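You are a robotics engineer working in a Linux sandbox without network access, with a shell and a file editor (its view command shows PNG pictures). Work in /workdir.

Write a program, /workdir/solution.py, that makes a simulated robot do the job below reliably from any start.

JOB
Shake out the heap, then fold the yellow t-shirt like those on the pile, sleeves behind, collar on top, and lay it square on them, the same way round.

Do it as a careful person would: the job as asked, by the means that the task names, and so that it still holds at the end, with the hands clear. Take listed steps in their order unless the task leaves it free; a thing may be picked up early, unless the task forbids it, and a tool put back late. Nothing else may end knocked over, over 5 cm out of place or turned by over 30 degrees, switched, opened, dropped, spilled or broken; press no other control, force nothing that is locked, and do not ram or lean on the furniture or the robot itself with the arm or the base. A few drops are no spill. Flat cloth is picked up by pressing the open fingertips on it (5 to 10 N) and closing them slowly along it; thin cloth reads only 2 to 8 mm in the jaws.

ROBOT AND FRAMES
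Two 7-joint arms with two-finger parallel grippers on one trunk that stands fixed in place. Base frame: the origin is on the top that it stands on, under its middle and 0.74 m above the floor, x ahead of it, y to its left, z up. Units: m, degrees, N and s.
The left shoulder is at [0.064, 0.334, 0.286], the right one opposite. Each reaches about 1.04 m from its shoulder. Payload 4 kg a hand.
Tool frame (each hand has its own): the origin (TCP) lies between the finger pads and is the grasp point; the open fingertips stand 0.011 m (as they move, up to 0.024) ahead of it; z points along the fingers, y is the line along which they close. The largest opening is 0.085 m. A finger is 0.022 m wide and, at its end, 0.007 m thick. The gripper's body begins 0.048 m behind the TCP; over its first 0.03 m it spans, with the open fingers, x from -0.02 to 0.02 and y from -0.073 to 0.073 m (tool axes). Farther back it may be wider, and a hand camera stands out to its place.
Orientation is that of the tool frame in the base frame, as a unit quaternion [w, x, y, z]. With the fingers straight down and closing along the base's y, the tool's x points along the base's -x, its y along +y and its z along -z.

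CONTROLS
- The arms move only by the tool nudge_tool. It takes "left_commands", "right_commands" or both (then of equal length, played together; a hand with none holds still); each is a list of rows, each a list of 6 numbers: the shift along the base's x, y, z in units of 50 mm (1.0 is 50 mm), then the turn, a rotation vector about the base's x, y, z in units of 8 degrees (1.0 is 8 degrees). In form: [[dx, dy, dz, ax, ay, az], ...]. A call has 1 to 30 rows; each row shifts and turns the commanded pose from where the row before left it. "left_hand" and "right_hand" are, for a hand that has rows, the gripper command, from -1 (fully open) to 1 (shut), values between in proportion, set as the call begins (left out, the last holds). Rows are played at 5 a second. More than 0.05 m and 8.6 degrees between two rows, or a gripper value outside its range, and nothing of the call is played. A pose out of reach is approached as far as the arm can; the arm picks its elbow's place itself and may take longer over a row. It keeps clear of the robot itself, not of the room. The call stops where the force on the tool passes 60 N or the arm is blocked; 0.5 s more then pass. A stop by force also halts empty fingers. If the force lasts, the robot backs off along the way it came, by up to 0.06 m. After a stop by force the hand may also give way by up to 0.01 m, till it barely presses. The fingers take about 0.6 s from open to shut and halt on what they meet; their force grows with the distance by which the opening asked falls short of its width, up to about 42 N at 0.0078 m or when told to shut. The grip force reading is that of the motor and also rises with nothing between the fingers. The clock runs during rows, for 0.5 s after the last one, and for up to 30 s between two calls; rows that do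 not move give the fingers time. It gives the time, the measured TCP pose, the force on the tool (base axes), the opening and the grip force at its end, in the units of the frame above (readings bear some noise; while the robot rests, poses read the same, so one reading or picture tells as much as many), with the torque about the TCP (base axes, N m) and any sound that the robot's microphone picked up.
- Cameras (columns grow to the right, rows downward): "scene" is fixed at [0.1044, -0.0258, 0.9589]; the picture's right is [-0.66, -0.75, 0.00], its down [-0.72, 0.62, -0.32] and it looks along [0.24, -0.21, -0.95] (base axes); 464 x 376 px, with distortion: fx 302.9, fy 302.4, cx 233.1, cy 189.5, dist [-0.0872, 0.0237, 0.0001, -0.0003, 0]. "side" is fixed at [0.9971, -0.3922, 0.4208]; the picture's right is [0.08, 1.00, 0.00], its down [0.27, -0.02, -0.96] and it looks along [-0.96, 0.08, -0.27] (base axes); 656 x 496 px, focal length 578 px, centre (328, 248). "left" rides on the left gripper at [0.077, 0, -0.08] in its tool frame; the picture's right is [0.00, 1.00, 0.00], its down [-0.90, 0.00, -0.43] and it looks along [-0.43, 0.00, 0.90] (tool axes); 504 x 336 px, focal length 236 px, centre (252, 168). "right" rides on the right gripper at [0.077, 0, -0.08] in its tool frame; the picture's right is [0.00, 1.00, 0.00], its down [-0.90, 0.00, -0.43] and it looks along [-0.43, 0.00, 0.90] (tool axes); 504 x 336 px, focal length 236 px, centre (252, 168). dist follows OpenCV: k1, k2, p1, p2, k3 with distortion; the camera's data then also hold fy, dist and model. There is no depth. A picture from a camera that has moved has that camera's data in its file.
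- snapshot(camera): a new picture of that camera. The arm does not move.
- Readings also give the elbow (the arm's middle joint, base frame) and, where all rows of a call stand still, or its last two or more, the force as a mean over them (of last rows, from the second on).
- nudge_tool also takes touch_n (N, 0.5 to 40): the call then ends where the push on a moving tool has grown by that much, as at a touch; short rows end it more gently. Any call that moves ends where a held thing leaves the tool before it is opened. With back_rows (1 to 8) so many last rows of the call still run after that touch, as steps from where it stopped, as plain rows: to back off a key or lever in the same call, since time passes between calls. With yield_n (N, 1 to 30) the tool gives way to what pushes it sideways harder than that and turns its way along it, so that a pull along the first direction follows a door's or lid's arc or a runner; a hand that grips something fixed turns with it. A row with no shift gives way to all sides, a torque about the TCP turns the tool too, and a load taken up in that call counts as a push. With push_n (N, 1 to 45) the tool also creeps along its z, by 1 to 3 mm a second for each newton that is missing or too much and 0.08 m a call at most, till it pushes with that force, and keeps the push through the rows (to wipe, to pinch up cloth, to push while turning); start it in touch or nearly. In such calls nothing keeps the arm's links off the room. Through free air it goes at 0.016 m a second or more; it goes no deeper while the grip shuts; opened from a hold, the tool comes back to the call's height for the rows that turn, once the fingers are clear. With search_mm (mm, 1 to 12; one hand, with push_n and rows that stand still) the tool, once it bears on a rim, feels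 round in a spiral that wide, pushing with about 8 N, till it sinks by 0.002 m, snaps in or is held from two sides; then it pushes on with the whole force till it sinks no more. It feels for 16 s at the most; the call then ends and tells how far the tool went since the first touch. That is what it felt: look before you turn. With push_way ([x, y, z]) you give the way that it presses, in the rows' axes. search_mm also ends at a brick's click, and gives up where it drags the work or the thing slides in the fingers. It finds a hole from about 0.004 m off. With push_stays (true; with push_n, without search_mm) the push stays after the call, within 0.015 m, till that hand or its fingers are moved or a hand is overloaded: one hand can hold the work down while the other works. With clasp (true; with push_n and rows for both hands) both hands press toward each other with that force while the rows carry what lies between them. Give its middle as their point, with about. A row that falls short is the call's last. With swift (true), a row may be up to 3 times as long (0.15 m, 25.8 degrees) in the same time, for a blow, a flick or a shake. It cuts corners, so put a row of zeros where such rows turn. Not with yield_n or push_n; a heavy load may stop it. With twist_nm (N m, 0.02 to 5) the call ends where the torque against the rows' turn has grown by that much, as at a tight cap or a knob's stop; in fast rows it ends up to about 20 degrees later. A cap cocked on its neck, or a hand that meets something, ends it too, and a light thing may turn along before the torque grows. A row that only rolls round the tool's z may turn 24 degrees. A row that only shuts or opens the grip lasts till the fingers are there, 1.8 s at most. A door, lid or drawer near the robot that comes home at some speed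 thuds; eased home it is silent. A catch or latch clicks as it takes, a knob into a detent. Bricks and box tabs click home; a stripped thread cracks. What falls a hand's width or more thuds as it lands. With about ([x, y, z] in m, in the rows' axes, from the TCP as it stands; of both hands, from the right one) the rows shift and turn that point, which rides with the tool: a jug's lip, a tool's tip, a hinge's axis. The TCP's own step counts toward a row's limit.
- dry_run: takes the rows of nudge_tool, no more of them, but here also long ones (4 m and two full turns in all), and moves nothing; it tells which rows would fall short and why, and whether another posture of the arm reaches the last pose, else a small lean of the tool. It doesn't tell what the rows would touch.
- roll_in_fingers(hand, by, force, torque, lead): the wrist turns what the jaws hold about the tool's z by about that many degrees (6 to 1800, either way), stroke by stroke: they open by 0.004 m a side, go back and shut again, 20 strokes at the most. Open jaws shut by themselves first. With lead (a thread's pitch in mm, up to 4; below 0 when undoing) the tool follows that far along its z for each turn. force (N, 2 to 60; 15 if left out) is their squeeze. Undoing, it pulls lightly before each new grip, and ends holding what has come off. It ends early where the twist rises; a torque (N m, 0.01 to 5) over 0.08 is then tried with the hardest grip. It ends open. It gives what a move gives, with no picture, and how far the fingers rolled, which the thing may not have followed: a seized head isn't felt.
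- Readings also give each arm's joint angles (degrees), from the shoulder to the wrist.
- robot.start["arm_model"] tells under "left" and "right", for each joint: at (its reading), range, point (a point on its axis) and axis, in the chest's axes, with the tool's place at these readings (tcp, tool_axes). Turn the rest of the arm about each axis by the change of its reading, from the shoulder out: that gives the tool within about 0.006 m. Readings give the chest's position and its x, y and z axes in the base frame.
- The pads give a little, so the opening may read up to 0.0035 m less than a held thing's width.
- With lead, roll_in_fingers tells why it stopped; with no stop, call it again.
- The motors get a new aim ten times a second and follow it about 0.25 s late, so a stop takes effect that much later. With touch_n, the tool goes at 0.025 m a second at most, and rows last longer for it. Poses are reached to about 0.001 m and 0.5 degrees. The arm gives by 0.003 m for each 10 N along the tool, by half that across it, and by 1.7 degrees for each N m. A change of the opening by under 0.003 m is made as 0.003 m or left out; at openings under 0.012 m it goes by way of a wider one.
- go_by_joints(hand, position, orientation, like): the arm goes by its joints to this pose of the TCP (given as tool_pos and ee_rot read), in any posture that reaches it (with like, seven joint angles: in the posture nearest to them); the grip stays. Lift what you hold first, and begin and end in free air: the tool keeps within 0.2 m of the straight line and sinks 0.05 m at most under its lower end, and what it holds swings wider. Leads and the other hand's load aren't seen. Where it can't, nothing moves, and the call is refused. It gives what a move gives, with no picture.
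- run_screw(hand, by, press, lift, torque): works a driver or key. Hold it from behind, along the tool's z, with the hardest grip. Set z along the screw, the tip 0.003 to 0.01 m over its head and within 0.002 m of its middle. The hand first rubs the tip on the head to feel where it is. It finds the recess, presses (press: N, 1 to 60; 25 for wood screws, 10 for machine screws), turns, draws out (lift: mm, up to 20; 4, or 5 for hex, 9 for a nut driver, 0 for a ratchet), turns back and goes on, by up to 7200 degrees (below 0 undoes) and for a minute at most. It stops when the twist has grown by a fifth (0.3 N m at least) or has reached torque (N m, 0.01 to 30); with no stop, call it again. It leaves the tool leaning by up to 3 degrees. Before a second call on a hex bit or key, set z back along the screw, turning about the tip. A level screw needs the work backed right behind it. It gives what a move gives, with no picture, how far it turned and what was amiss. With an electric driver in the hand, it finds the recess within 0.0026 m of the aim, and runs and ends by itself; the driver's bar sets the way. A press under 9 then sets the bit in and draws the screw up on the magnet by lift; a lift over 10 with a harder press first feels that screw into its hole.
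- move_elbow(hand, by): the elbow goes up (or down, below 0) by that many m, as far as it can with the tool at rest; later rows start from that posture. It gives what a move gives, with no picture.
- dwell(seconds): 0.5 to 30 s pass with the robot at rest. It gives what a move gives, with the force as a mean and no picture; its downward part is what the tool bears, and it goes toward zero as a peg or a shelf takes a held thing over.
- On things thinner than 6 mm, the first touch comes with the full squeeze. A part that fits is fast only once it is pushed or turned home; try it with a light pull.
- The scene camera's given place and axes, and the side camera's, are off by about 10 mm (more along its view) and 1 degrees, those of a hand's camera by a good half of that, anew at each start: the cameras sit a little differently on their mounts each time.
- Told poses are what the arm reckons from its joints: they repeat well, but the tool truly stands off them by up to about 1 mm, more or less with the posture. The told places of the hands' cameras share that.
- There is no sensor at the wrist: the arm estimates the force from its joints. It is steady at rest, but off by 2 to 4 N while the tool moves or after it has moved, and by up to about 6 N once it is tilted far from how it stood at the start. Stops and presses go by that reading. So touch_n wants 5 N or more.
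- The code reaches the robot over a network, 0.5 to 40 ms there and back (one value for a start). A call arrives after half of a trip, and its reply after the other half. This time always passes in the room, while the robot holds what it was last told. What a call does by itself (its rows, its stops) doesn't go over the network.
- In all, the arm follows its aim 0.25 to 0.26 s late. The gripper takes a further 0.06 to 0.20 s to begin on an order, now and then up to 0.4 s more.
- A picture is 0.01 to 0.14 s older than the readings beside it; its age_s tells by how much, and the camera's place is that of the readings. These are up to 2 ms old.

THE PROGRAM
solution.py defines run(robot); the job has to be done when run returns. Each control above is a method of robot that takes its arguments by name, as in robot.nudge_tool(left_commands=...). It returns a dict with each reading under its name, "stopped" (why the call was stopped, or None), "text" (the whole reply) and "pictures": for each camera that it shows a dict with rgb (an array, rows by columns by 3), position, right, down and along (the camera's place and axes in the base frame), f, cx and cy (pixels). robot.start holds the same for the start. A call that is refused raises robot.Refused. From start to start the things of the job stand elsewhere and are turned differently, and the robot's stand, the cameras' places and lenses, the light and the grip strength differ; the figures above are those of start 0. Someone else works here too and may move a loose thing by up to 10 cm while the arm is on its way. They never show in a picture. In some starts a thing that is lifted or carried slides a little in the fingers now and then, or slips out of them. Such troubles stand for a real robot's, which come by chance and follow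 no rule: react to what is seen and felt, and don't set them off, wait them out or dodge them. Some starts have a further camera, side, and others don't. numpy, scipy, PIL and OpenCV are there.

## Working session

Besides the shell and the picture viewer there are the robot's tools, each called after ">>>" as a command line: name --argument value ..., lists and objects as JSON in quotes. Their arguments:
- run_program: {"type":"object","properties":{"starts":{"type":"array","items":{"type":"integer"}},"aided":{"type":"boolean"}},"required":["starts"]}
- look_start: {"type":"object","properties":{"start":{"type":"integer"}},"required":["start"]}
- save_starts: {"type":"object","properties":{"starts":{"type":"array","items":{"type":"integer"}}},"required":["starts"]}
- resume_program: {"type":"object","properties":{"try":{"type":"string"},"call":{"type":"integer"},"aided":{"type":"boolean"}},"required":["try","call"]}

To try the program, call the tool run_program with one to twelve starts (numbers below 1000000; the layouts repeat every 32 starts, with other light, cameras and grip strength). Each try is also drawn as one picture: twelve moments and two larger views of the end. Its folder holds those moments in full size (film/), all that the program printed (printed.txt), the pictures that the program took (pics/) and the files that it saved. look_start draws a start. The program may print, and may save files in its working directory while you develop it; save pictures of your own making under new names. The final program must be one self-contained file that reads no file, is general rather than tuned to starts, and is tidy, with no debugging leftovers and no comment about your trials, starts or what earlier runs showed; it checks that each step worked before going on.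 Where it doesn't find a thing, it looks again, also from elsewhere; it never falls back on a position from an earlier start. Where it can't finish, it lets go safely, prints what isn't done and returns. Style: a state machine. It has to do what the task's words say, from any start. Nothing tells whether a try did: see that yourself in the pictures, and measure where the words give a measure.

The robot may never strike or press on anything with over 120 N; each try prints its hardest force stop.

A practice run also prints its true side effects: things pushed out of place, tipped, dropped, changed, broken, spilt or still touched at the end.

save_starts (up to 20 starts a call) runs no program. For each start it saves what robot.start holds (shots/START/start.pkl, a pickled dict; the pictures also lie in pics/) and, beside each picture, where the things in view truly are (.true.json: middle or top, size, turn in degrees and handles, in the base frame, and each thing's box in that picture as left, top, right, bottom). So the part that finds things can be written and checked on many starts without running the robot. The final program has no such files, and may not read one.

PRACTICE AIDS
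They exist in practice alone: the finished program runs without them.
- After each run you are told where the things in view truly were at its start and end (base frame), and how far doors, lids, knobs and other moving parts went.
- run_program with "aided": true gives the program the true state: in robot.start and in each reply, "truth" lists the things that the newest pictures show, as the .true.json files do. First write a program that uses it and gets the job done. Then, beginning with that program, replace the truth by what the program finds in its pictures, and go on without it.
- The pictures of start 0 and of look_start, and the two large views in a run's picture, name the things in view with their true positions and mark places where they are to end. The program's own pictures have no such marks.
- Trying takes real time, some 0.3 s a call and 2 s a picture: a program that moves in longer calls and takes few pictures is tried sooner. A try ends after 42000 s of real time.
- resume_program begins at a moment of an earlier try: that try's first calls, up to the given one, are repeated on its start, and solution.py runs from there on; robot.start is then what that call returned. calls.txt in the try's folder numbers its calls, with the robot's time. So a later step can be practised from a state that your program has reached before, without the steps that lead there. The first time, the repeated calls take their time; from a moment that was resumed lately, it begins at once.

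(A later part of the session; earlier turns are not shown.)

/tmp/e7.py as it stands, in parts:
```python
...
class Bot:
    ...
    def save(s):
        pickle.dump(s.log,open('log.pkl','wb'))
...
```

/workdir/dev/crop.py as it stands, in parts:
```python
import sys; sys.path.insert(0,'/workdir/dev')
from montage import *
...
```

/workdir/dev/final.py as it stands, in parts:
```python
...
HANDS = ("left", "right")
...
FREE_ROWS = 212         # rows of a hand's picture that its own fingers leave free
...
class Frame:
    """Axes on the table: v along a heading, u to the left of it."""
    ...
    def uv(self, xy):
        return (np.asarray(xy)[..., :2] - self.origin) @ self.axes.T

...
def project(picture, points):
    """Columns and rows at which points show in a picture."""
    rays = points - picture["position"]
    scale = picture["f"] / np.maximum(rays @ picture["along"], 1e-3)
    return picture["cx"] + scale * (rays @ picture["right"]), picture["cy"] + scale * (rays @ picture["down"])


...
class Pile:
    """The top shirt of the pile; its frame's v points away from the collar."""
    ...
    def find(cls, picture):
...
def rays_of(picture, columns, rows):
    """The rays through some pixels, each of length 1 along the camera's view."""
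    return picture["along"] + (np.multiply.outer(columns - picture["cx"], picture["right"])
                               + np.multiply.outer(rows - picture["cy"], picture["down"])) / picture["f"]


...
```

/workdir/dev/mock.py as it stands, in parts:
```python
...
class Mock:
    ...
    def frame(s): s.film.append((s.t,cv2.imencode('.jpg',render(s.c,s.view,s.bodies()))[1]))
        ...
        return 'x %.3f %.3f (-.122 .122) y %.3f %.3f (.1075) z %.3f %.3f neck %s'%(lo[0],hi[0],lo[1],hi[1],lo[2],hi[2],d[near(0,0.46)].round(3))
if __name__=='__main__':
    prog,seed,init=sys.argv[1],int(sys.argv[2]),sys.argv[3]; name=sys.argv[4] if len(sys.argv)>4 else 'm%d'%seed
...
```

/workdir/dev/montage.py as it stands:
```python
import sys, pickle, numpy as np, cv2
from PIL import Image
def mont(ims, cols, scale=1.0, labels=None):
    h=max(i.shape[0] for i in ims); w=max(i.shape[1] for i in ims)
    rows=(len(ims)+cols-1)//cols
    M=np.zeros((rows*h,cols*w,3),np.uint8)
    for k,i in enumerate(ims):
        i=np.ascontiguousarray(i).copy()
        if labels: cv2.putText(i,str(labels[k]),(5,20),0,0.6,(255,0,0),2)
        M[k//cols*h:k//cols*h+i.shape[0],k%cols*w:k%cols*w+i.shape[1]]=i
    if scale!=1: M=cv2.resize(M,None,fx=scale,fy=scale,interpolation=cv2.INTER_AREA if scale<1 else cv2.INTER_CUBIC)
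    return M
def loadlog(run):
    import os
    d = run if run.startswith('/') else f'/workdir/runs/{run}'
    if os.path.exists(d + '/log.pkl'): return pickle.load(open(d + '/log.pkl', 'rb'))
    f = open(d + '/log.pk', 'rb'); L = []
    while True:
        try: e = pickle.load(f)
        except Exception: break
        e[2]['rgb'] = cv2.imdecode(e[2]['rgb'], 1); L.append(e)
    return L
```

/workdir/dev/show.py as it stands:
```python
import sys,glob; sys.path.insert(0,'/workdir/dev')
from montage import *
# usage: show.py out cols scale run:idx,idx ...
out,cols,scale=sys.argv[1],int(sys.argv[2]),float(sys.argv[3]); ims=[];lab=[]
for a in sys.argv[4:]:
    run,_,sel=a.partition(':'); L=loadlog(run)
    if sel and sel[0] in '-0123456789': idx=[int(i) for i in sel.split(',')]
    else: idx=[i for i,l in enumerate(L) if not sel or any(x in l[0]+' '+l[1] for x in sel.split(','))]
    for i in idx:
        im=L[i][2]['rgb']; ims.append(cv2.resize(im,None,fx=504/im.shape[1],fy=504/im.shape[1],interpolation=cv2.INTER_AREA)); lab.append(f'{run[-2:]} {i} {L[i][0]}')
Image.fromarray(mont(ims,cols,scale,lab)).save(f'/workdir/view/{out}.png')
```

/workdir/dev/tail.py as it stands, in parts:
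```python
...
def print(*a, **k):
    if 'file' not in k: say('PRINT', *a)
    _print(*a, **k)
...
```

View /workdir/view/a.png

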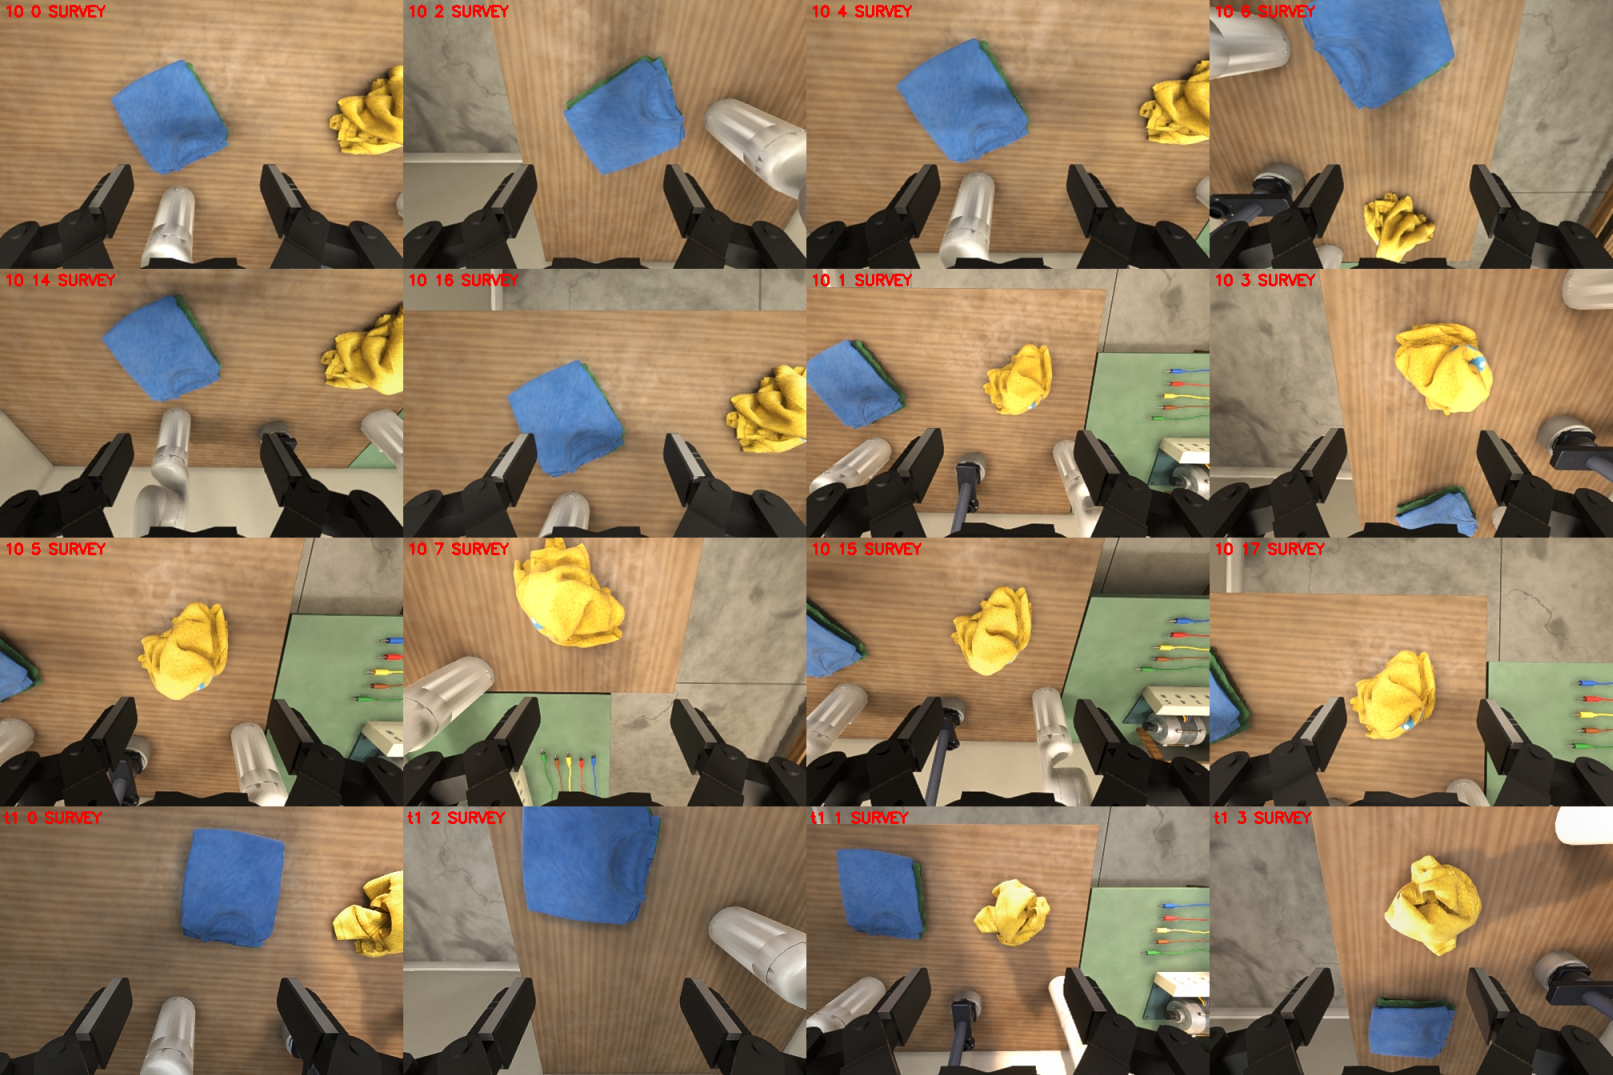

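```bash
cd /workdir; cat > dev/cal.py <<'EOF'
import sys,time; sys.path.insert(0,'/workdir/dev')
from montage import *
from final import *
from itertools import combinations
from scipy.optimize import least_squares
def remount(p,e):
    A=np.array([p['right'],p['down'],p['along']]); B=Rotation.from_rotvec(e[3:]).as_matrix().T@A
    return dict(p,position=p['position']+e[:3]@A,right=B[0],down=B[1],along=B[2])
def feats(p,thr=0.006):
    g=cv2.cvtColor(p['rgb'],cv2.COLOR_RGB2GRAY)
    mask=np.zeros_like(g); mask[:FREE_ROWS-8]=1; mask[:300,185:320]=1
    k,d=cv2.SIFT_create(contrastThreshold=thr,edgeThreshold=8,enable_precise_upscale=True).detectAndCompute(g,mask)
    return np.array([x.pt for x in k]),d
def matches(P,F,i,j):
    m=cv2.BFMatcher().knnMatch(F[i][1],F[j][1],k=2)
    m=[a for a,b in m if a.distance<0.8*b.distance]
    return F[i][0][[a.queryIdx for a in m]],F[j][0][[a.trainIdx for a in m]]
def tri(p,q,a,b):
    r,s=rays_of(p,*a.T),rays_of(q,*b.T); n=np.cross(r,s); d=q['position']-p['position']
    nn=(n*n).sum(1); t=(np.cross(d,s)*n).sum(1)/nn
    return n@d/np.sqrt(nn), p['position']+t[:,None]*r, t
def solve(P,M,plane=False,e0=np.zeros(6)):
    keep={}
    for (i,j),(a,b) in M.items():
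        if len(a)==0: continue
        gap,X,t=tri(P[i],P[j],a,b); ok=(np.abs(gap)<0.025)&(t>0.15)&(X[:,2]>-0.1)&(X[:,2]<0.15)
        keep[i,j]=a[ok],b[ok]
    def res(e):
        Q=[remount(p,e) for p in P]
        return np.concatenate([tri(Q[i],Q[j],a,b)[0] for (i,j),(a,b) in keep.items()])/0.001
    r=least_squares(lambda e: np.r_[res(e),e/np.repeat([0.005,0.009],3)],e0,loss='soft_l1',x_scale=0.005)
    r=least_squares(lambda e: np.r_[res(e),e/np.repeat([0.005,0.009],3)],r.x,loss='cauchy',x_scale=0.005)
    g=res(r.x); return r.x,(np.abs(g)<1.5).sum(),len(g),np.median(np.abs(g)),keep
if __name__=='__main__':
  for s in [0,1,2,3,9,10,12,19]:
    L=loadlog(f'015_start{s}')
    for h in HANDS:
        P=[l[2] for l in L if l[1]==h]; F=[feats(p) for p in P]
        M={(i,j):matches(P,F,i,j) for i,j in combinations(range(len(P)),2) if np.linalg.norm(P[i]['position']-P[j]['position'])>0.04}
        for name,sel in [('all',range(10)),('0-3',[0,1,2,3]),('0,1,3',[0,1,3]),('0,1,3,7',[0,1,3,7]),('0,1,3,8',[0,1,3,8])]:
            e,n,N,med,keep=solve(P,{k:v for k,v in M.items() if k[0] in sel and k[1] in sel})
            q=remount(P[0],e); r=rays_of(q,np.array([252.]),np.array([150.]))[0]; r0=rays_of(P[0],np.array([252.]),np.array([150.]))[0]
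            off=(q['position']-r*q['position'][2]/r[2])-(P[0]['position']-r0*P[0]['position'][2]/r0[2])
            print(s,h,name.ljust(8),np.round(e[:3]*1000,1),np.round(np.degrees(e[3:]),2),n,N,round(med,2),'table off',np.round(off[:2]*1000,1))
EOF
time python3 dev/cal.py
```

```text
0 left all      [ 0.9 -1.3 -1.5] [ 0.   -0.47 -0.43] 4971 5811 0.51 table off [1.4 3.1]
0 left 0-3      [ 0.5 -1.1  1.2] [ 0.01 -0.32 -0.81] 837 959 0.4 table off [1.1 2.6]
0 left 0,1,3    [ 0.7 -0.4 -0. ] [ 0.1  -0.39 -0.63] 415 451 0.31 table off [1.2 2.9]
0 left 0,1,3,7  [ 0.8 -1.1 -1.8] [-0.01 -0.46 -0.43] 556 647 0.4 table off [1.2 3.2]
0 left 0,1,3,8  [ 0.8 -0.7  0.1] [ 0.06 -0.51 -0.27] 1045 1136 0.36 table off [1.2 3.4]
0 right all      [0.7 0.8 6.1] [-0.58  0.08  0.41] 2172 2979 0.75 table off [-7.3 -1.9]
0 right 0-3      [1.  1.2 4.4] [-0.61  0.14  0.12] 314 438 0.77 table off [-8.  -2.5]
0 right 0,1,3    [1.  1.9 3.7] [-0.57  0.14  0.1 ] 132 168 0.63 table off [-8.2 -2.6]
0 right 0,1,3,7  [0.9 1.3 4.2] [-0.6   0.15  0.13] 180 263 0.79 table off [-8.  -2.5]
0 right 0,1,3,8  [1.2 1.  6. ] [-0.53  0.02  0.47] 324 404 0.56 table off [-7.  -1.7]
1 left all      [-3.3  2.2  9.1] [-0.    0.65 -0.13] 3495 4415 0.61 table off [-2.9 -1.8]
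1 left 0-3      [-2.8  2.7  9.8] [ 0.03  0.61 -0.17] 585 715 0.53 table off [-3.3 -1.9]
1 left 0,1,3    [-3.1  3.2  9.6] [ 0.07  0.77 -0.57] 273 314 0.42 table off [-3.4 -2.6]
1 left 0,1,3,7  [-2.8  2.7  7.1] [-0.01  0.58 -0.04] 398 497 0.56 table off [-3.4 -1.7]
1 left 0,1,3,8  [-2.8  2.3 11.5] [ 0.02  0.62 -0.11] 757 872 0.47 table off [-3.  -1.9]
1 right all      [ 6.4  6.7 -4. ] [-0.03  0.58  0.06] 4560 5591 0.5 table off [ -7.  -12.3]
1 right 0-3      [ 6.5  6.5 -3.6] [-0.04  0.55  0.13] 669 813 0.4 table off [ -6.9 -12.1]
1 right 0,1,3    [ 6.9  6.1 -4.2] [-0.07  0.45  0.31] 261 295 0.33 table off [ -6.8 -11.6]
1 right 0,1,3,7  [ 6.7  5.3 -3.6] [-0.13  0.5   0.2 ] 400 513 0.47 table off [ -6.6 -11.9]
1 right 0,1,3,8  [ 6.8  6.7 -4.6] [-0.05  0.5   0.17] 608 688 0.35 table off [ -7.2 -12. ]
2 left all      [7.6 3.2 3.9] [ 0.09 -0.25  0.21] 4270 5052 0.51 table off [-2.9 -5.7]
2 left 0-3      [8.3 3.1 2.3] [ 0.04 -0.37  0.34] 720 836 0.44 table off [-3.  -5.6]
2 left 0,1,3    [7.6 3.3 3.9] [ 0.07 -0.17 -0.02] 346 379 0.34 table off [-3.1 -6.2]
2 left 0,1,3,7  [8.  3.1 4.2] [ 0.06 -0.28  0.13] 483 558 0.45 table off [-3.  -5.9]
2 left 0,1,3,8  [7.7 3.  4.5] [ 0.05 -0.24  0.18] 936 1031 0.38 table off [-2.9 -5.9]
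2 right all      [-5.4  6.2  5.2] [ 0.2   0.93 -0.2 ] 3069 4168 0.69 table off [-4.7 -3.7]
2 right 0-3      [-4.8  8.5  1.6] [ 0.29  0.86 -0.18] 464 625 0.65 table off [-5.8 -3.7]
2 right 0,1,3    [-4.8 10.  -2.7] [ 0.27  0.9  -0.32] 212 263 0.63 table off [-7.4 -4.1]
2 right 0,1,3,7  [-4.9  7.2  2.1] [ 0.2   0.85 -0.15] 280 406 0.8 table off [-5.5 -3.6]
2 right 0,1,3,8  [-4.9  6.   5.3] [ 0.19  0.9  -0.25] 483 593 0.58 table off [-4.7 -3.8]
3 left all      [6.8 2.5 9. ] [-0.52  0.47  0.05] 4046 4785 0.56 table off [ -7.4 -10.5]
3 left 0-3      [ 7.   1.5 13.6] [-0.45  0.49 -0.17] 692 796 0.46 table off [ -6.2 -10.7]
3 left 0,1,3    [ 7.1  1.4 15.7] [-0.41  0.43  0.05] 345 401 0.37 table off [ -5.9 -10.4]
3 left 0,1,3,7  [ 7.   1.3 13.4] [-0.46  0.45  0.02] 463 567 0.44 table off [ -6.1 -10.5]
3 left 0,1,3,8  [7.  2.4 8.1] [-0.49  0.45  0.08] 863 975 0.45 table off [ -7.  -10.6]
3 right all      [ -4.6   0.6 -14.4] [ 0.05 -0.16 -0.27] 2094 2982 0.8 table off [1.  6.4]
3 right 0-3      [ -4.4   7.2 -24.7] [ 0.24 -0.05 -0.74] 297 423 0.82 table off [-2.9  5.5]
3 right 0,1,3    [ -4.6   5.3 -24.1] [ 0.06  0.05 -1.08] 130 171 0.73 table off [-3.   4.9]
3 right 0,1,3,7  [ -3.8   2.  -17.7] [ 0.06 -0.19 -0.51] 189 282 0.92 table off [-0.1  6.1]
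3 right 0,1,3,8  [ -3.9   0.7 -14.3] [ 0.08 -0.21 -0.37] 304 392 0.63 table off [1.3 6.4]
9 left all      [0.8 4.6 0.4] [ 0.39 -0.12  0.77] 3722 4788 0.65 table off [-1.5 -0.3]
9 left 0-3      [ 0.9  5.  -1.4] [ 0.43 -0.05  0.47] 659 820 0.57 table off [-1.4 -0.8]
9 left 0,1,3    [ 0.5  5.3 -3.2] [0.42 0.05 0.24] 341 384 0.4 table off [-1.6 -1.1]
9 left 0,1,3,7  [ 1.1  5.  -0.5] [ 0.48 -0.19  0.85] 459 566 0.53 table off [-1.2 -0.2]
9 left 0,1,3,8  [ 1.1  5.  -2.6] [ 0.41 -0.13  0.65] 863 974 0.44 table off [-1.5 -0.5]
9 right all      [-0.1 -2.3 12.1] [-0.64 -0.13 -0.56] 2511 3431 0.73 table off [-5.2  1.9]
9 right 0-3      [-0.3  0.3  5.1] [-0.67  0.03 -1.09] 355 508 0.82 table off [-7.7  0.8]
9 right 0,1,3    [-0.7  1.3  3.9] [-0.64  0.14 -1.31] 142 202 0.9 table off [-8.4  0.2]
9 right 0,1,3,7  [ 0.6 -3.1 14.2] [-0.59 -0.29 -0.36] 198 314 1.08 table off [-3.9  2.5]
9 right 0,1,3,8  [-0.2 -2.5 11.5] [-0.66 -0.09 -0.69] 363 457 0.64 table off [-5.1  1.6]
10 left all      [ 2.8  1.7 -8.6] [-0.63  0.26 -0.13] 4741 5720 0.55 table off [-6.3 -4.8]
10 left 0-3      [ 3.2  2.4 -9.6] [-0.6   0.2  -0.08] 852 1015 0.5 table off [-6.8 -4.8]
10 left 0,1,3    [ 3.4  2.3 -7.9] [-0.58  0.17 -0.04] 414 462 0.39 table off [-6.5 -4.7]
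10 left 0,1,3,7  [ 3.4  1.9 -8.2] [-0.62  0.16 -0.04] 538 642 0.46 table off [-6.5 -4.7]
10 left 0,1,3,8  [ 3.3  2.2 -5.7] [-0.55  0.21 -0.13] 1020 1125 0.41 table off [-6.4 -4.9]
10 right all      [-0.2  6.5 -6.5] [-0.07 -0.21 -0.72] 5183 5829 0.39 table off [-7.   2.9]
10 right 0-3      [  0.4   9.5 -12. ] [-0.01 -0.25 -0.78] 759 866 0.38 table off [-9.1  2.9]
10 right 0,1,3    [ 0.6  7.3 -8.7] [-0.09 -0.28 -0.76] 315 344 0.32 table off [-7.8  2.9]
10 right 0,1,3,7  [ 0.6  6.9 -7.7] [-0.08 -0.31 -0.66] 466 536 0.36 table off [-7.4  3.1]
10 right 0,1,3,8  [ 0.5  6.3 -6.1] [-0.09 -0.27 -0.75] 754 812 0.27 table off [-7.   2.9]
12 left all      [3.6 4.4 1.6] [ 0.21  0.2  -0.01] 3560 5288 0.94 table off [-2.9 -5.2]
12 left 0-3      [3.6 5.3 6. ] [ 0.34  0.23 -0.15] 556 820 0.86 table off [-3.  -5.3]
12 left 0,1,3    [3.2 5.2 5.8] [ 0.33  0.35 -0.38] 271 355 0.67 table off [-3.1 -5.7]
12 left 0,1,3,7  [3.1 4.9 3.1] [ 0.25  0.28 -0.11] 421 614 0.83 table off [-3.2 -5.3]
12 left 0,1,3,8  [3.6 5.2 3. ] [0.29 0.18 0.06] 653 849 0.75 table off [-3.2 -5. ]
12 right all      [ -3.1  -1.8 -13.6] [ 0.52 -0.01  0.46] 5118 5948 0.42 table off [8.5 2.9]
12 right 0-3      [ -3.3   2.8 -22. ] [0.61 0.07 0.17] 763 867 0.41 table off [5.5 2.4]
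12 right 0,1,3    [ -3.    2.8 -23. ] [0.59 0.03 0.21] 322 350 0.34 table off [5.3 2.5]
12 right 0,1,3,7  [ -2.4  -1.7 -15.1] [ 0.53 -0.19  0.75] 471 567 0.49 table off [8.7 3.7]
12 right 0,1,3,8  [ -2.9  -1.9 -13.6] [ 0.51 -0.02  0.42] 775 840 0.35 table off [8.5 2.9]
19 left all      [2.  0.4 5.6] [-0.33 -0.39  0.3 ] 2836 3824 0.7 table off [-3.5  0.9]
19 left 0-3      [ 2.5 -0.   7.7] [-0.31 -0.41  0.15] 488 642 0.71 table off [-3.1  0.7]
19 left 0,1,3    [2.5 0.  7.2] [-0.3  -0.44  0.28] 227 273 0.58 table off [-3.   0.9]
19 left 0,1,3,7  [2.3 0.3 7.4] [-0.28 -0.4   0.2 ] 309 412 0.71 table off [-3.1  0.7]
19 left 0,1,3,8  [2.6 0.5 4.2] [-0.32 -0.48  0.36] 658 769 0.54 table off [-3.5  1. ]
19 right all      [-0.8 -4.4 -4.2] [ 0.32  0.14 -0.05] 5185 6085 0.43 table off [ 8.3 -0.6]
19 right 0-3      [-1.  -3.6 -7.9] [ 0.24  0.22 -0.32] 759 871 0.4 table off [ 6.9 -1. ]
19 right 0,1,3    [ -1.6  -0.4 -14.2] [ 0.25  0.41 -0.77] 301 341 0.35 table off [ 4.3 -2. ]
19 right 0,1,3,7  [-0.4 -4.7 -5.4] [0.28 0.06 0.03] 453 565 0.49 table off [ 8.2 -0.2]
19 right 0,1,3,8  [-0.7 -4.9 -4.9] [ 0.26  0.13 -0.09] 785 863 0.35 table off [ 8.2 -0.5]
real	0m51.194s
user	1m31.210s
sys	0m1.187s
```

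```bash
cd /workdir; cat > dev/cal2.py <<'EOF'
from cal import *
import pickle
E={}
for s in [0,1,2,3,9,10,12,19]:
    L=loadlog(f'015_start{s}')
    for h in HANDS:
        P=[l[2] for l in L if l[1]==h]; F=[feats(p) for p in P]
        M={(i,j):matches(P,F,i,j) for i,j in combinations(range(len(P)),2) if np.linalg.norm(P[i]['position']-P[j]['position'])>0.04}
        E[s,h]=solve(P,M)[0]
pickle.dump(E,open('/workdir/dev/mounts.pkl','wb'))
for s in [0,1,2,3,9,10,12,19]:
    L=loadlog(f'015_start{s}'); P=[l for l in L if l[1]=='left']
    for k in (0,9):
        t=[t for t in P[k][3] if 'blue t' in t['name']][0]; T=Frame(t['centre'][:2],t['yaw']-90)
        out=[]
        for p in (P[k][2],remount(P[k][2],E[s,'left'])):
            pile=Pile.find(p); out.append(f"du,dv {np.round(T.uv(pile.frame.origin)*1000,1)} dh {pile.frame.heading-T.heading:.1f} size {np.round(pile.size*1000)}")
        print(s,k,' | '.join(out))
EOF
cd dev; python3 cal2.py
```

```text
0 0 du,dv [-3. -2.] dh 0.0 size [206. 230.] | du,dv [ 1. -1.] dh 0.0 size [206. 232.]
0 9 du,dv [-2.  -1.4] dh -1.1 size [206. 229.] | du,dv [2. 0.] dh 0.0 size [208. 230.]
1 0 du,dv [-0.1  3.7] dh -1.3 size [206. 231.] | du,dv [-0.9 -0.6] dh -1.4 size [203. 227.]
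1 9 du,dv [0.3 3.8] dh -1.0 size [207. 231.] | du,dv [-0.6 -0.4] dh -1.1 size [204. 226.]
2 0 du,dv [7.2 2.4] dh -0.1 size [205. 229.] | du,dv [0.5 1.3] dh -0.4 size [204. 227.]
2 9 du,dv [7.3 1.7] dh 0.1 size [205. 230.] | du,dv [0.3 1. ] dh -0.4 size [204. 228.]
3 0 du,dv [13.4  9.9] dh -1.1 size [210. 233.] | du,dv [1.9 0.5] dh -1.5 size [206. 227.]
3 9 du,dv [14.2 11.1] dh -0.1 size [210. 233.] | du,dv [2.5 1. ] dh -1.5 size [207. 228.]
9 0 du,dv [ 3.  -0.1] dh 2.0 size [206. 230.] | du,dv [2.3 0.3] dh -0.1 size [205. 228.]
9 9 du,dv [1.9 0.9] dh 0.5 size [206. 228.] | du,dv [1.5 0.1] dh 0.3 size [206. 230.]
10 0 du,dv [0.3 8.9] dh -1.0 size [200. 220.] | du,dv [0.5 1.5] dh -1.0 size [205. 225.]
10 9 du,dv [0.3 8.9] dh -1.0 size [201. 220.] | du,dv [0.8 1.4] dh -0.6 size [205. 226.]
12 0 du,dv [ 5.1 -0.2] dh -0.4 size [202. 223.] | du,dv [ 0.3 -3.2] dh -0.7 size [201. 223.]
12 9 du,dv [ 6.2 -0.7] dh 0.8 size [201. 226.] | du,dv [-1.1 -1.7] dh -4.5 size [205. 221.]
19 0 du,dv [0.5 4.6] dh -0.3 size [204. 228.] | du,dv [1.8 0.5] dh 0.5 size [201. 226.]
19 9 du,dv [0.4 4.8] dh -0.2 size [203. 228.] | du,dv [1.3 0.9] dh -0.4 size [201. 225.]
```

```bash
cd /workdir; grep -h "stop [^N]" runs/0*/log.txt | sed 's/.*stop stop/stop/' | sed 's/[0-9]\+/N/g' | sort | uniq -c | sort -rn | cut -c1-220; grep -h "      # " runs/0*/log.txt | sed 's/[0-9.]\+/N/g' | sort | uniq -c | sort -rn | cut -c1-200 | head -20; python3 dev/crop.py 6 300 0 "014_start0:DRAPE right,FOLD_LEFT right,FOLD_RIGHT right" "014_start1:DRAPE right,FOLD_LEFT right,FOLD_RIGHT right" "014_start2:DRAPE right,FOLD_LEFT right,FOLD_RIGHT right" "014_start10:DRAPE right,FOLD_LEFT right,FOLD_RIGHT right"; python3 - <<'EOF'
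import sys; sys.path.insert(0,'/workdir/dev')
from montage import *
import glob,os
for d in sorted(glob.glob('/workdir/runs/0[01]*')):
    if not os.path.exists(d+'/log.pk') or '015_' in d: continue
    L=loadlog(d); c=[];b=[]
    for l in L:
        for t in l[3] or []:
            if 'yellow t' in t['name'] and ('SURVEY' in l[0] or 'PICK' in l[0]) and t['top_z']<0.13: c.append(t['centre'][:2])
            if 'blue t' in t['name']: b.append(t['centre'][:2])
    if c and b: print(os.path.basename(d),'heap range',np.ptp(c,axis=0).round(3),'pile range',np.ptp(b,axis=0).round(3))
EOF
```

```text
      2 stopped in row N (left hand): the force on the tool passed its limit at N N (the readings are from after the stop) (hand on the other arm); the commanded pose is now the measured one
      5       # stops so far: N, the hardest at N N
      2       # stopped in row N (left hand): the force on the tool passed its limit at N N (the readings are from after the stop) (hand on the other arm); the commanded pose is now the measured one
010_start0 heap range [0.002 0.   ] pile range [0. 0.]
010_start2 heap range [0.002 0.   ] pile range [0. 0.]
010_start3 heap range [0.005 0.001] pile range [0. 0.]
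010_start9 heap range [0.003 0.001] pile range [0. 0.]
011_start9 heap range [0.001 0.003] pile range [0. 0.]
012_start9 heap range [0. 0.] pile range [0. 0.]
013_start9 heap range [0. 0.] pile range [0. 0.]
014_start0 heap range [0.002 0.   ] pile range [0. 0.]
014_start1 heap range [0.007 0.   ] pile range [0. 0.]
014_start10 heap range [0.004 0.001] pile range [0. 0.]
014_start19 heap range [0.005 0.001] pile range [0. 0.]
014_start2 heap range [0.004 0.001] pile range [0. 0.]
014_start3 heap range [0.006 0.001] pile range [0. 0.]
```

View /workdir/view/a.png

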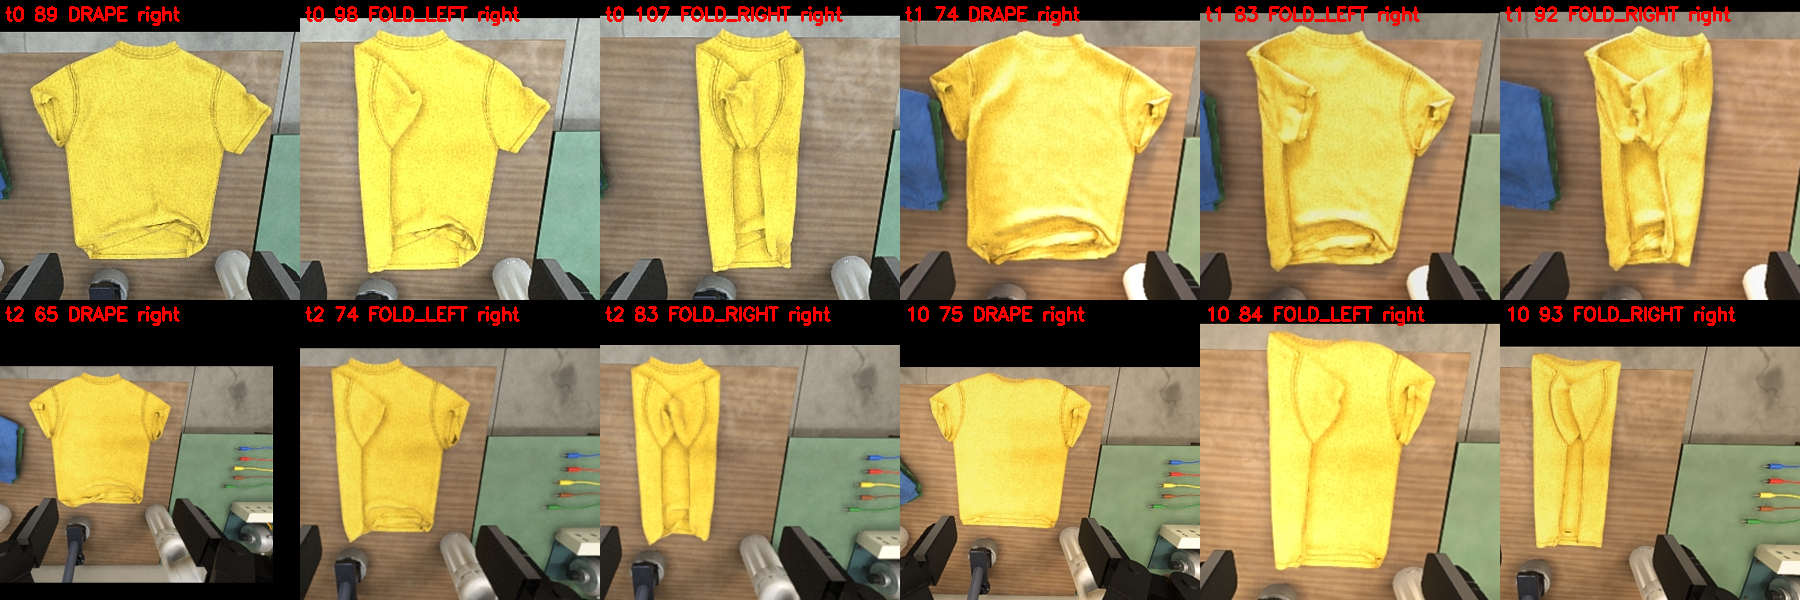

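```bash
cd /workdir; for s in 0 1 2 10 19; do echo == $s; awk '/STATE TAKE_HEM/{p=1} /STATE DRAPE/{p=0} p' runs/014_start$s/log.txt | grep -A2 "corner\|left_hand=1 \|snap right  \|snap left  " | grep -v "^--\|snap side\|truth\|pile\|nudge [2-9]" | cut -c1-130 | head -16; done; python3 dev/show.py a 4 0.85 "014_start0:74" "014_start0:TAKE_HEM left,TAKE_HEM right" 014_start0:85 014_start1:59 "014_start1:TAKE_HEM left,TAKE_HEM right" 014_start1:70 014_start2:50 "014_start2:TAKE_HEM left,TAKE_HEM right" 014_start2:61 014_start10:60 "014_start10:TAKE_HEM left,TAKE_HEM right" 014_start10:71
```

```text
== 0
   > corner (array([0.567, 0.043]), 'near', array([0.569, 0.042]), 47)
   > corner (array([ 0.581, -0.303]), 'near', array([ 0.581, -0.307]), -43)
      l [0.532, 0.033, 0.08] [-43, 0, 0] 0.0384 [0.8, 0.5, 0.7] [29, 45, -6, 78, 5, 58, 7] e [0.32, 0.19, 0.58]
138 snap left  idx 77
139 snap right  idx 78
   > corner (array([0.56 , 0.036]), 'near', array([0.567, 0.043]), 47)
   > corner (array([ 0.576, -0.304]), 'near', array([ 0.581, -0.303]), -43)
      l [0.532, 0.026, 0.003] [-43, 0, 0] 0.0384 [-1.3, 0.2, 1.7] [30, 52, -5, 81, 6, 47, 6] e [0.35, 0.17, 0.55]
144 TAKE_HEM nudge 1 push_n=7 left_hand=1 right_hand=1 t 136.6 real 3323 stop None
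      l [0.533, 0.013, 0.003] [-43, 0, 0] 0.0037 [-0.3, -1.9, 7.0] [31, 52, -5, 80, 5, 48, 5] e [0.35, 0.17, 0.54]
      r [0.533, -0.284, 0.002] [47, 0, 0] 0.0019 [2.3, -0.7, 6.0] [2, 44, -6, 100, 7, 36, 35] e [0.35, -0.32, 0.59]
== 1
   > corner (array([0.566, 0.038]), 'near', array([0.565, 0.04 ]), 45)
   > corner (array([ 0.561, -0.301]), 'near', array([ 0.565, -0.31 ]), -45)
      l [0.532, 0.03, 0.08] [-45, 0, 0] 0.0376 [0.3, 0.7, 1.3] [25, 46, -14, 78, 12, 58, 4] e [0.34, 0.21, 0.58]
111 snap left  idx 62
112 snap right  idx 63
   > corner (array([0.566, 0.026]), 'near', array([0.566, 0.038]), 45)
   > corner (array([ 0.567, -0.301]), 'near', array([ 0.561, -0.301]), -45)
      l [0.532, 0.017, 0.003] [-45, 0, 0] 0.0376 [-0.7, 0.7, 0.7] [27, 53, -12, 80, 13, 49, 2] e [0.36, 0.18, 0.54]
117 TAKE_HEM nudge 1 push_n=7 left_hand=1 right_hand=1 t 118.9 real 3194 stop None
      l [0.532, 0.004, 0.002] [-45, 0, 0] 0.0032 [-1.4, -0.5, 6.8] [28, 54, -12, 78, 13, 50, 2] e [0.36, 0.18, 0.54]
      r [0.534, -0.279, 0.002] [45, 0, 0] 0.002 [0.3, 0.1, 6.3] [4, 44, -2, 101, 3, 35, 37] e [0.35, -0.31, 0.59]
== 2
   > corner (array([0.566, 0.022]), 'near', array([0.577, 0.023]), 43)
   > corner (array([ 0.573, -0.323]), 'near', array([ 0.565, -0.327]), -47)
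      l [0.532, 0.013, 0.08] [-47, 0, 0] 0.0376 [1.3, 2.0, 0.2] [26, 47, -15, 75, 12, 59, 5] e [0.34, 0.2, 0.57]
95 snap left  idx 53
96 snap right  idx 54
   > corner (array([0.569, 0.023]), 'near', array([0.566, 0.022]), 43)
   > corner (array([ 0.578, -0.322]), 'near', array([ 0.573, -0.323]), -47)
      l [0.532, 0.015, 0.003] [-47, 0, 0] 0.0376 [0.4, -0.7, -0.6] [27, 53, -13, 79, 14, 50, 4] e [0.36, 0.18, 0.54]
101 TAKE_HEM nudge 1 push_n=7 left_hand=1 right_hand=1 t 109.7 real 2879 stop None
      l [0.532, 0.0, 0.002] [-47, 0, 0] 0.0032 [0.5, 1.7, 7.9] [28, 54, -13, 78, 14, 50, 2] e [0.36, 0.18, 0.53]
      r [0.533, -0.3, 0.002] [43, 0, 0] 0.0027 [-0.9, 0.8, 7.4] [5, 43, 3, 101, -4, 35, 43] e [0.35, -0.31, 0.59]
== 10
   > corner (array([0.521, 0.061]), 'near', array([0.531, 0.062]), 49)
   > corner (array([ 0.552, -0.286]), 'near', array([ 0.555, -0.287]), -41)
      l [0.513, 0.051, 0.08] [-41, 0, 0] 0.0384 [-0.6, 0.3, 0.4] [23, 43, -14, 85, 12, 54, 0] e [0.32, 0.22, 0.6]
114 snap left  idx 63
115 snap right  idx 64
   > corner (array([0.52 , 0.071]), 'near', array([0.521, 0.061]), 49)
   > corner (array([ 0.557, -0.278]), 'near', array([ 0.552, -0.286]), -41)
      l [0.511, 0.062, 0.003] [-41, 0, 0] 0.0384 [-0.8, 0.1, 1.3] [23, 49, -12, 89, 13, 43, 0] e [0.35, 0.21, 0.56]
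120 TAKE_HEM nudge 1 push_n=7 left_hand=1 right_hand=1 t 122.9 real 3355 stop None
      l [0.512, 0.047, 0.002] [-41, 0, 0] 0.0028 [-2.2, -0.4, 6.4] [25, 50, -12, 87, 13, 44, -1] e [0.35, 0.2, 0.56]
      r [0.532, -0.257, 0.002] [49, 0, 0] 0.0025 [0.6, -1.2, 6.7] [2, 44, -10, 100, 12, 37, 30] e [0.35, -0.32, 0.59]
== 19
   > corner (array([0.485, 0.061]), 'near', array([0.492, 0.066]), 55)
   > corner (array([ 0.551, -0.281]), 'near', array([ 0.553, -0.279]), -35)
      l [0.479, 0.049, 0.08] [-35, 0, 0] 0.038 [0.8, -0.7, 0.0] [25, 40, -14, 90, 11, 51, -8] e [0.3, 0.22, 0.61]
175 snap left  idx 96
176 snap right  idx 97
   > corner (array([0.497, 0.06 ]), 'near', array([0.485, 0.061]), 55)
   > corner (array([ 0.557, -0.29 ]), 'near', array([ 0.551, -0.281]), -35)
      l [0.489, 0.05, 0.003] [-35, 0, 0] 0.038 [0.3, -1.3, 0.2] [26, 48, -11, 92, 13, 41, -8] e [0.34, 0.2, 0.57]
181 TAKE_HEM nudge 1 push_n=7 left_hand=1 right_hand=1 t 181.4 real 5058 stop None
      l [0.492, 0.037, 0.002] [-35, 0, 0] 0.0027 [-1.1, -2.0, 7.4] [27, 48, -12, 90, 13, 42, -9] e [0.34, 0.19, 0.57]
      r [0.531, -0.27, 0.002] [55, 0, 0] 0.0032 [-0.7, -0.1, 6.7] [-5, 46, -20, 100, 23, 38, 28] e [0.36, -0.36, 0.58]
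```

View /workdir/view/a.png

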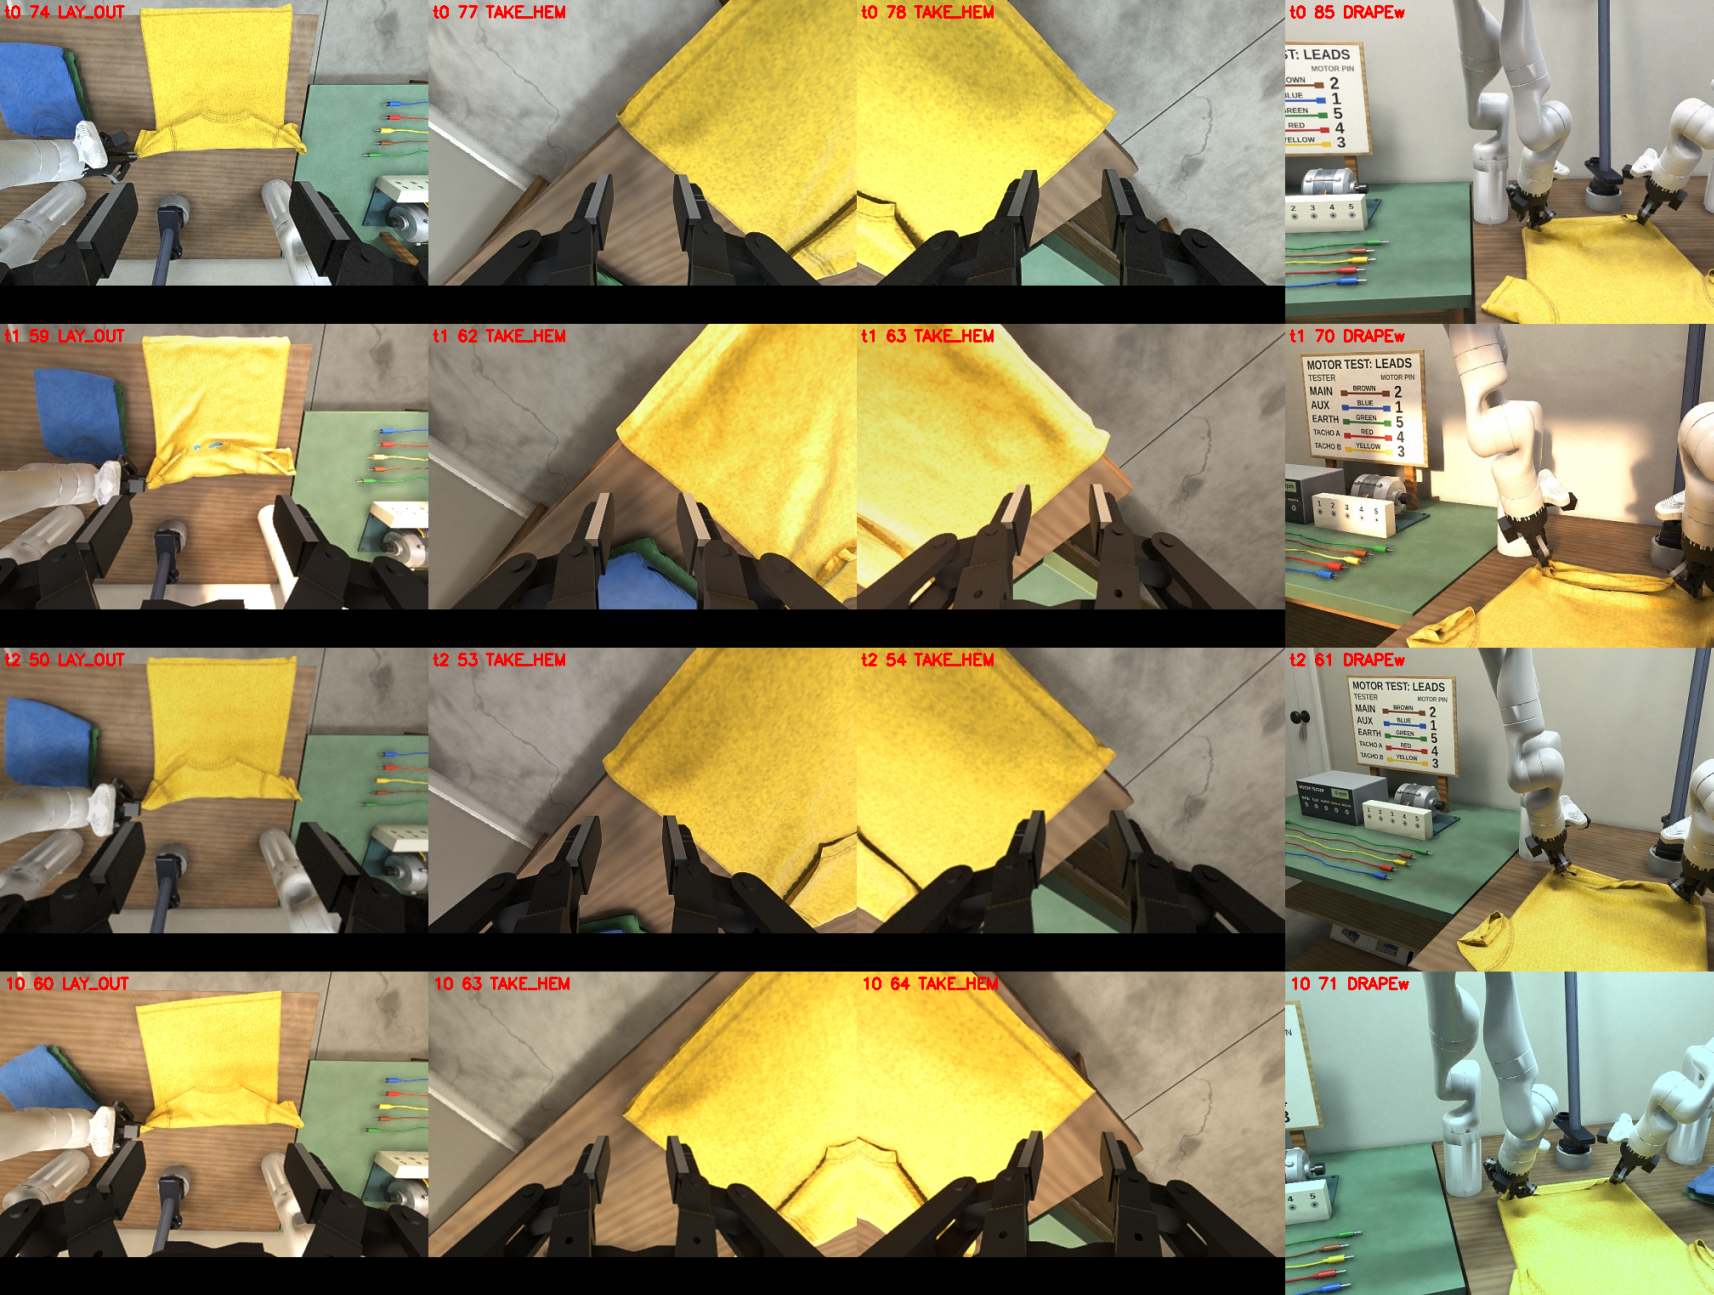

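```bash
cd /workdir; python3 - <<'EOF'
from PIL import Image
import numpy as np
ims=[Image.open(f'runs/014_start{s}/film.png') for s in (2,10)]
print(ims[0].size)
w,h=ims[0].size
M=Image.new('RGB',(w,2*int(h*0.45)))
for i,im in enumerate(ims): M.paste(im.crop((0,h-int(h*0.45),w,h)),(0,i*int(h*0.45)))
M.save('view/a.png')
EOF
```

```text
(1280, 1000)
```

View /workdir/view/a.png

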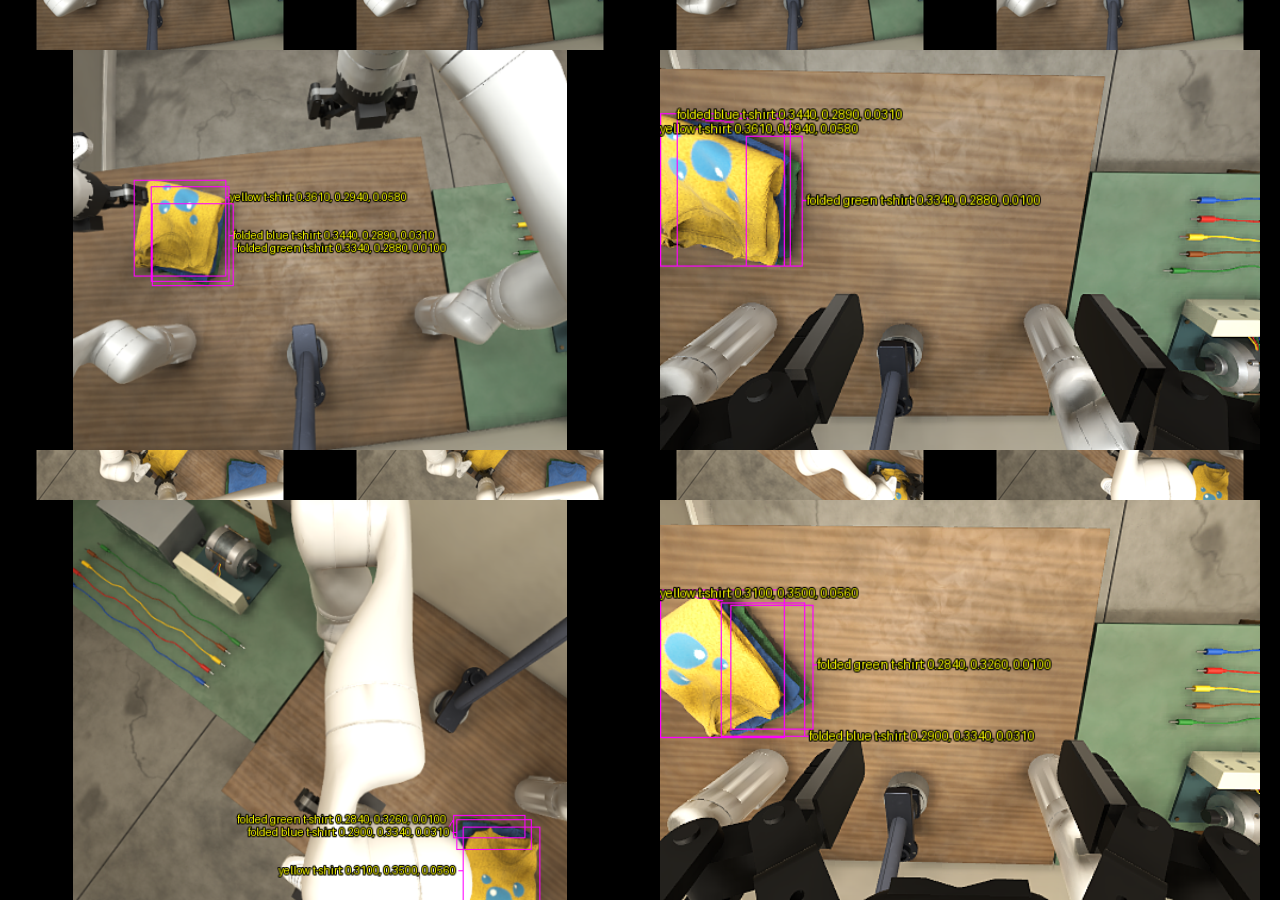

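```bash
cd /workdir; python3 - <<'EOF'
import sys; sys.path.insert(0,'/workdir/dev')
from montage import *
import glob,os
for d in sorted(glob.glob('/workdir/runs/0[01]*')):
    if not (os.path.exists(d+'/log.pk') or os.path.exists(d+'/log.pkl')) or '015_' in d: continue
    L=loadlog(d); out=[]
    for i,l in enumerate(L):
        if l[1]=='right' and not l[0].endswith('w') and any(k in l[0] for k in ('DRAPE','FOLD','flat','fold')):
            for t in l[3] or []:
                if 'yellow t' in t['name'] and t['top_z']<0.1: out.append(f"{i}:{l[0]} top {t['top_z']} mid {t['centre'][2]} tips {np.linalg.norm(np.subtract(*t['own_corners'][2:])[:2]):.2f}")
    if out: print(os.path.basename(d),' | '.join(out))
EOF
python3 dev/crop.py 5 360 0 014_start0:83 014_start1:68 014_start2:59 014_start10:69 014_start19:102 014_start0:89 014_start1:74 014_start2:65 014_start10:75 014_start19:108
```

```text
008_start2 14:fold top 0.052 mid 0.01 tips 0.03
009_start2 9:flat top 0.031 mid 0.003 tips 0.42
010_start9 81:DRAPE top 0.027 mid 0.002 tips 0.46 | 90:FOLD_LEFT top 0.029 mid 0.005 tips 0.12 | 99:FOLD_RIGHT top 0.034 mid 0.008 tips 0.03 | 111:FOLD_HALF top 0.04 mid 0.014 tips 0.03
014_start0 89:DRAPE top 0.03 mid 0.004 tips 0.46 | 98:FOLD_LEFT top 0.03 mid 0.006 tips 0.24 | 107:FOLD_RIGHT top 0.035 mid 0.009 tips 0.05
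014_start1 74:DRAPE top 0.029 mid 0.005 tips 0.40 | 83:FOLD_LEFT top 0.032 mid 0.006 tips 0.24 | 92:FOLD_RIGHT top 0.036 mid 0.009 tips 0.02
014_start10 75:DRAPE top 0.026 mid 0.003 tips 0.39 | 84:FOLD_LEFT top 0.03 mid 0.005 tips 0.14 | 93:FOLD_RIGHT top 0.037 mid 0.008 tips 0.01 | 105:FOLD_HALF top 0.055 mid 0.014 tips 0.01
014_start19 108:DRAPE top 0.018 mid 0.003 tips 0.44 | 117:FOLD_LEFT top 0.032 mid 0.005 tips 0.15
014_start2 65:DRAPE top 0.029 mid 0.004 tips 0.40 | 74:FOLD_LEFT top 0.028 mid 0.006 tips 0.19 | 83:FOLD_RIGHT top 0.043 mid 0.009 tips 0.01 | 95:FOLD_HALF top 0.051 mid 0.015 tips 0.01
```

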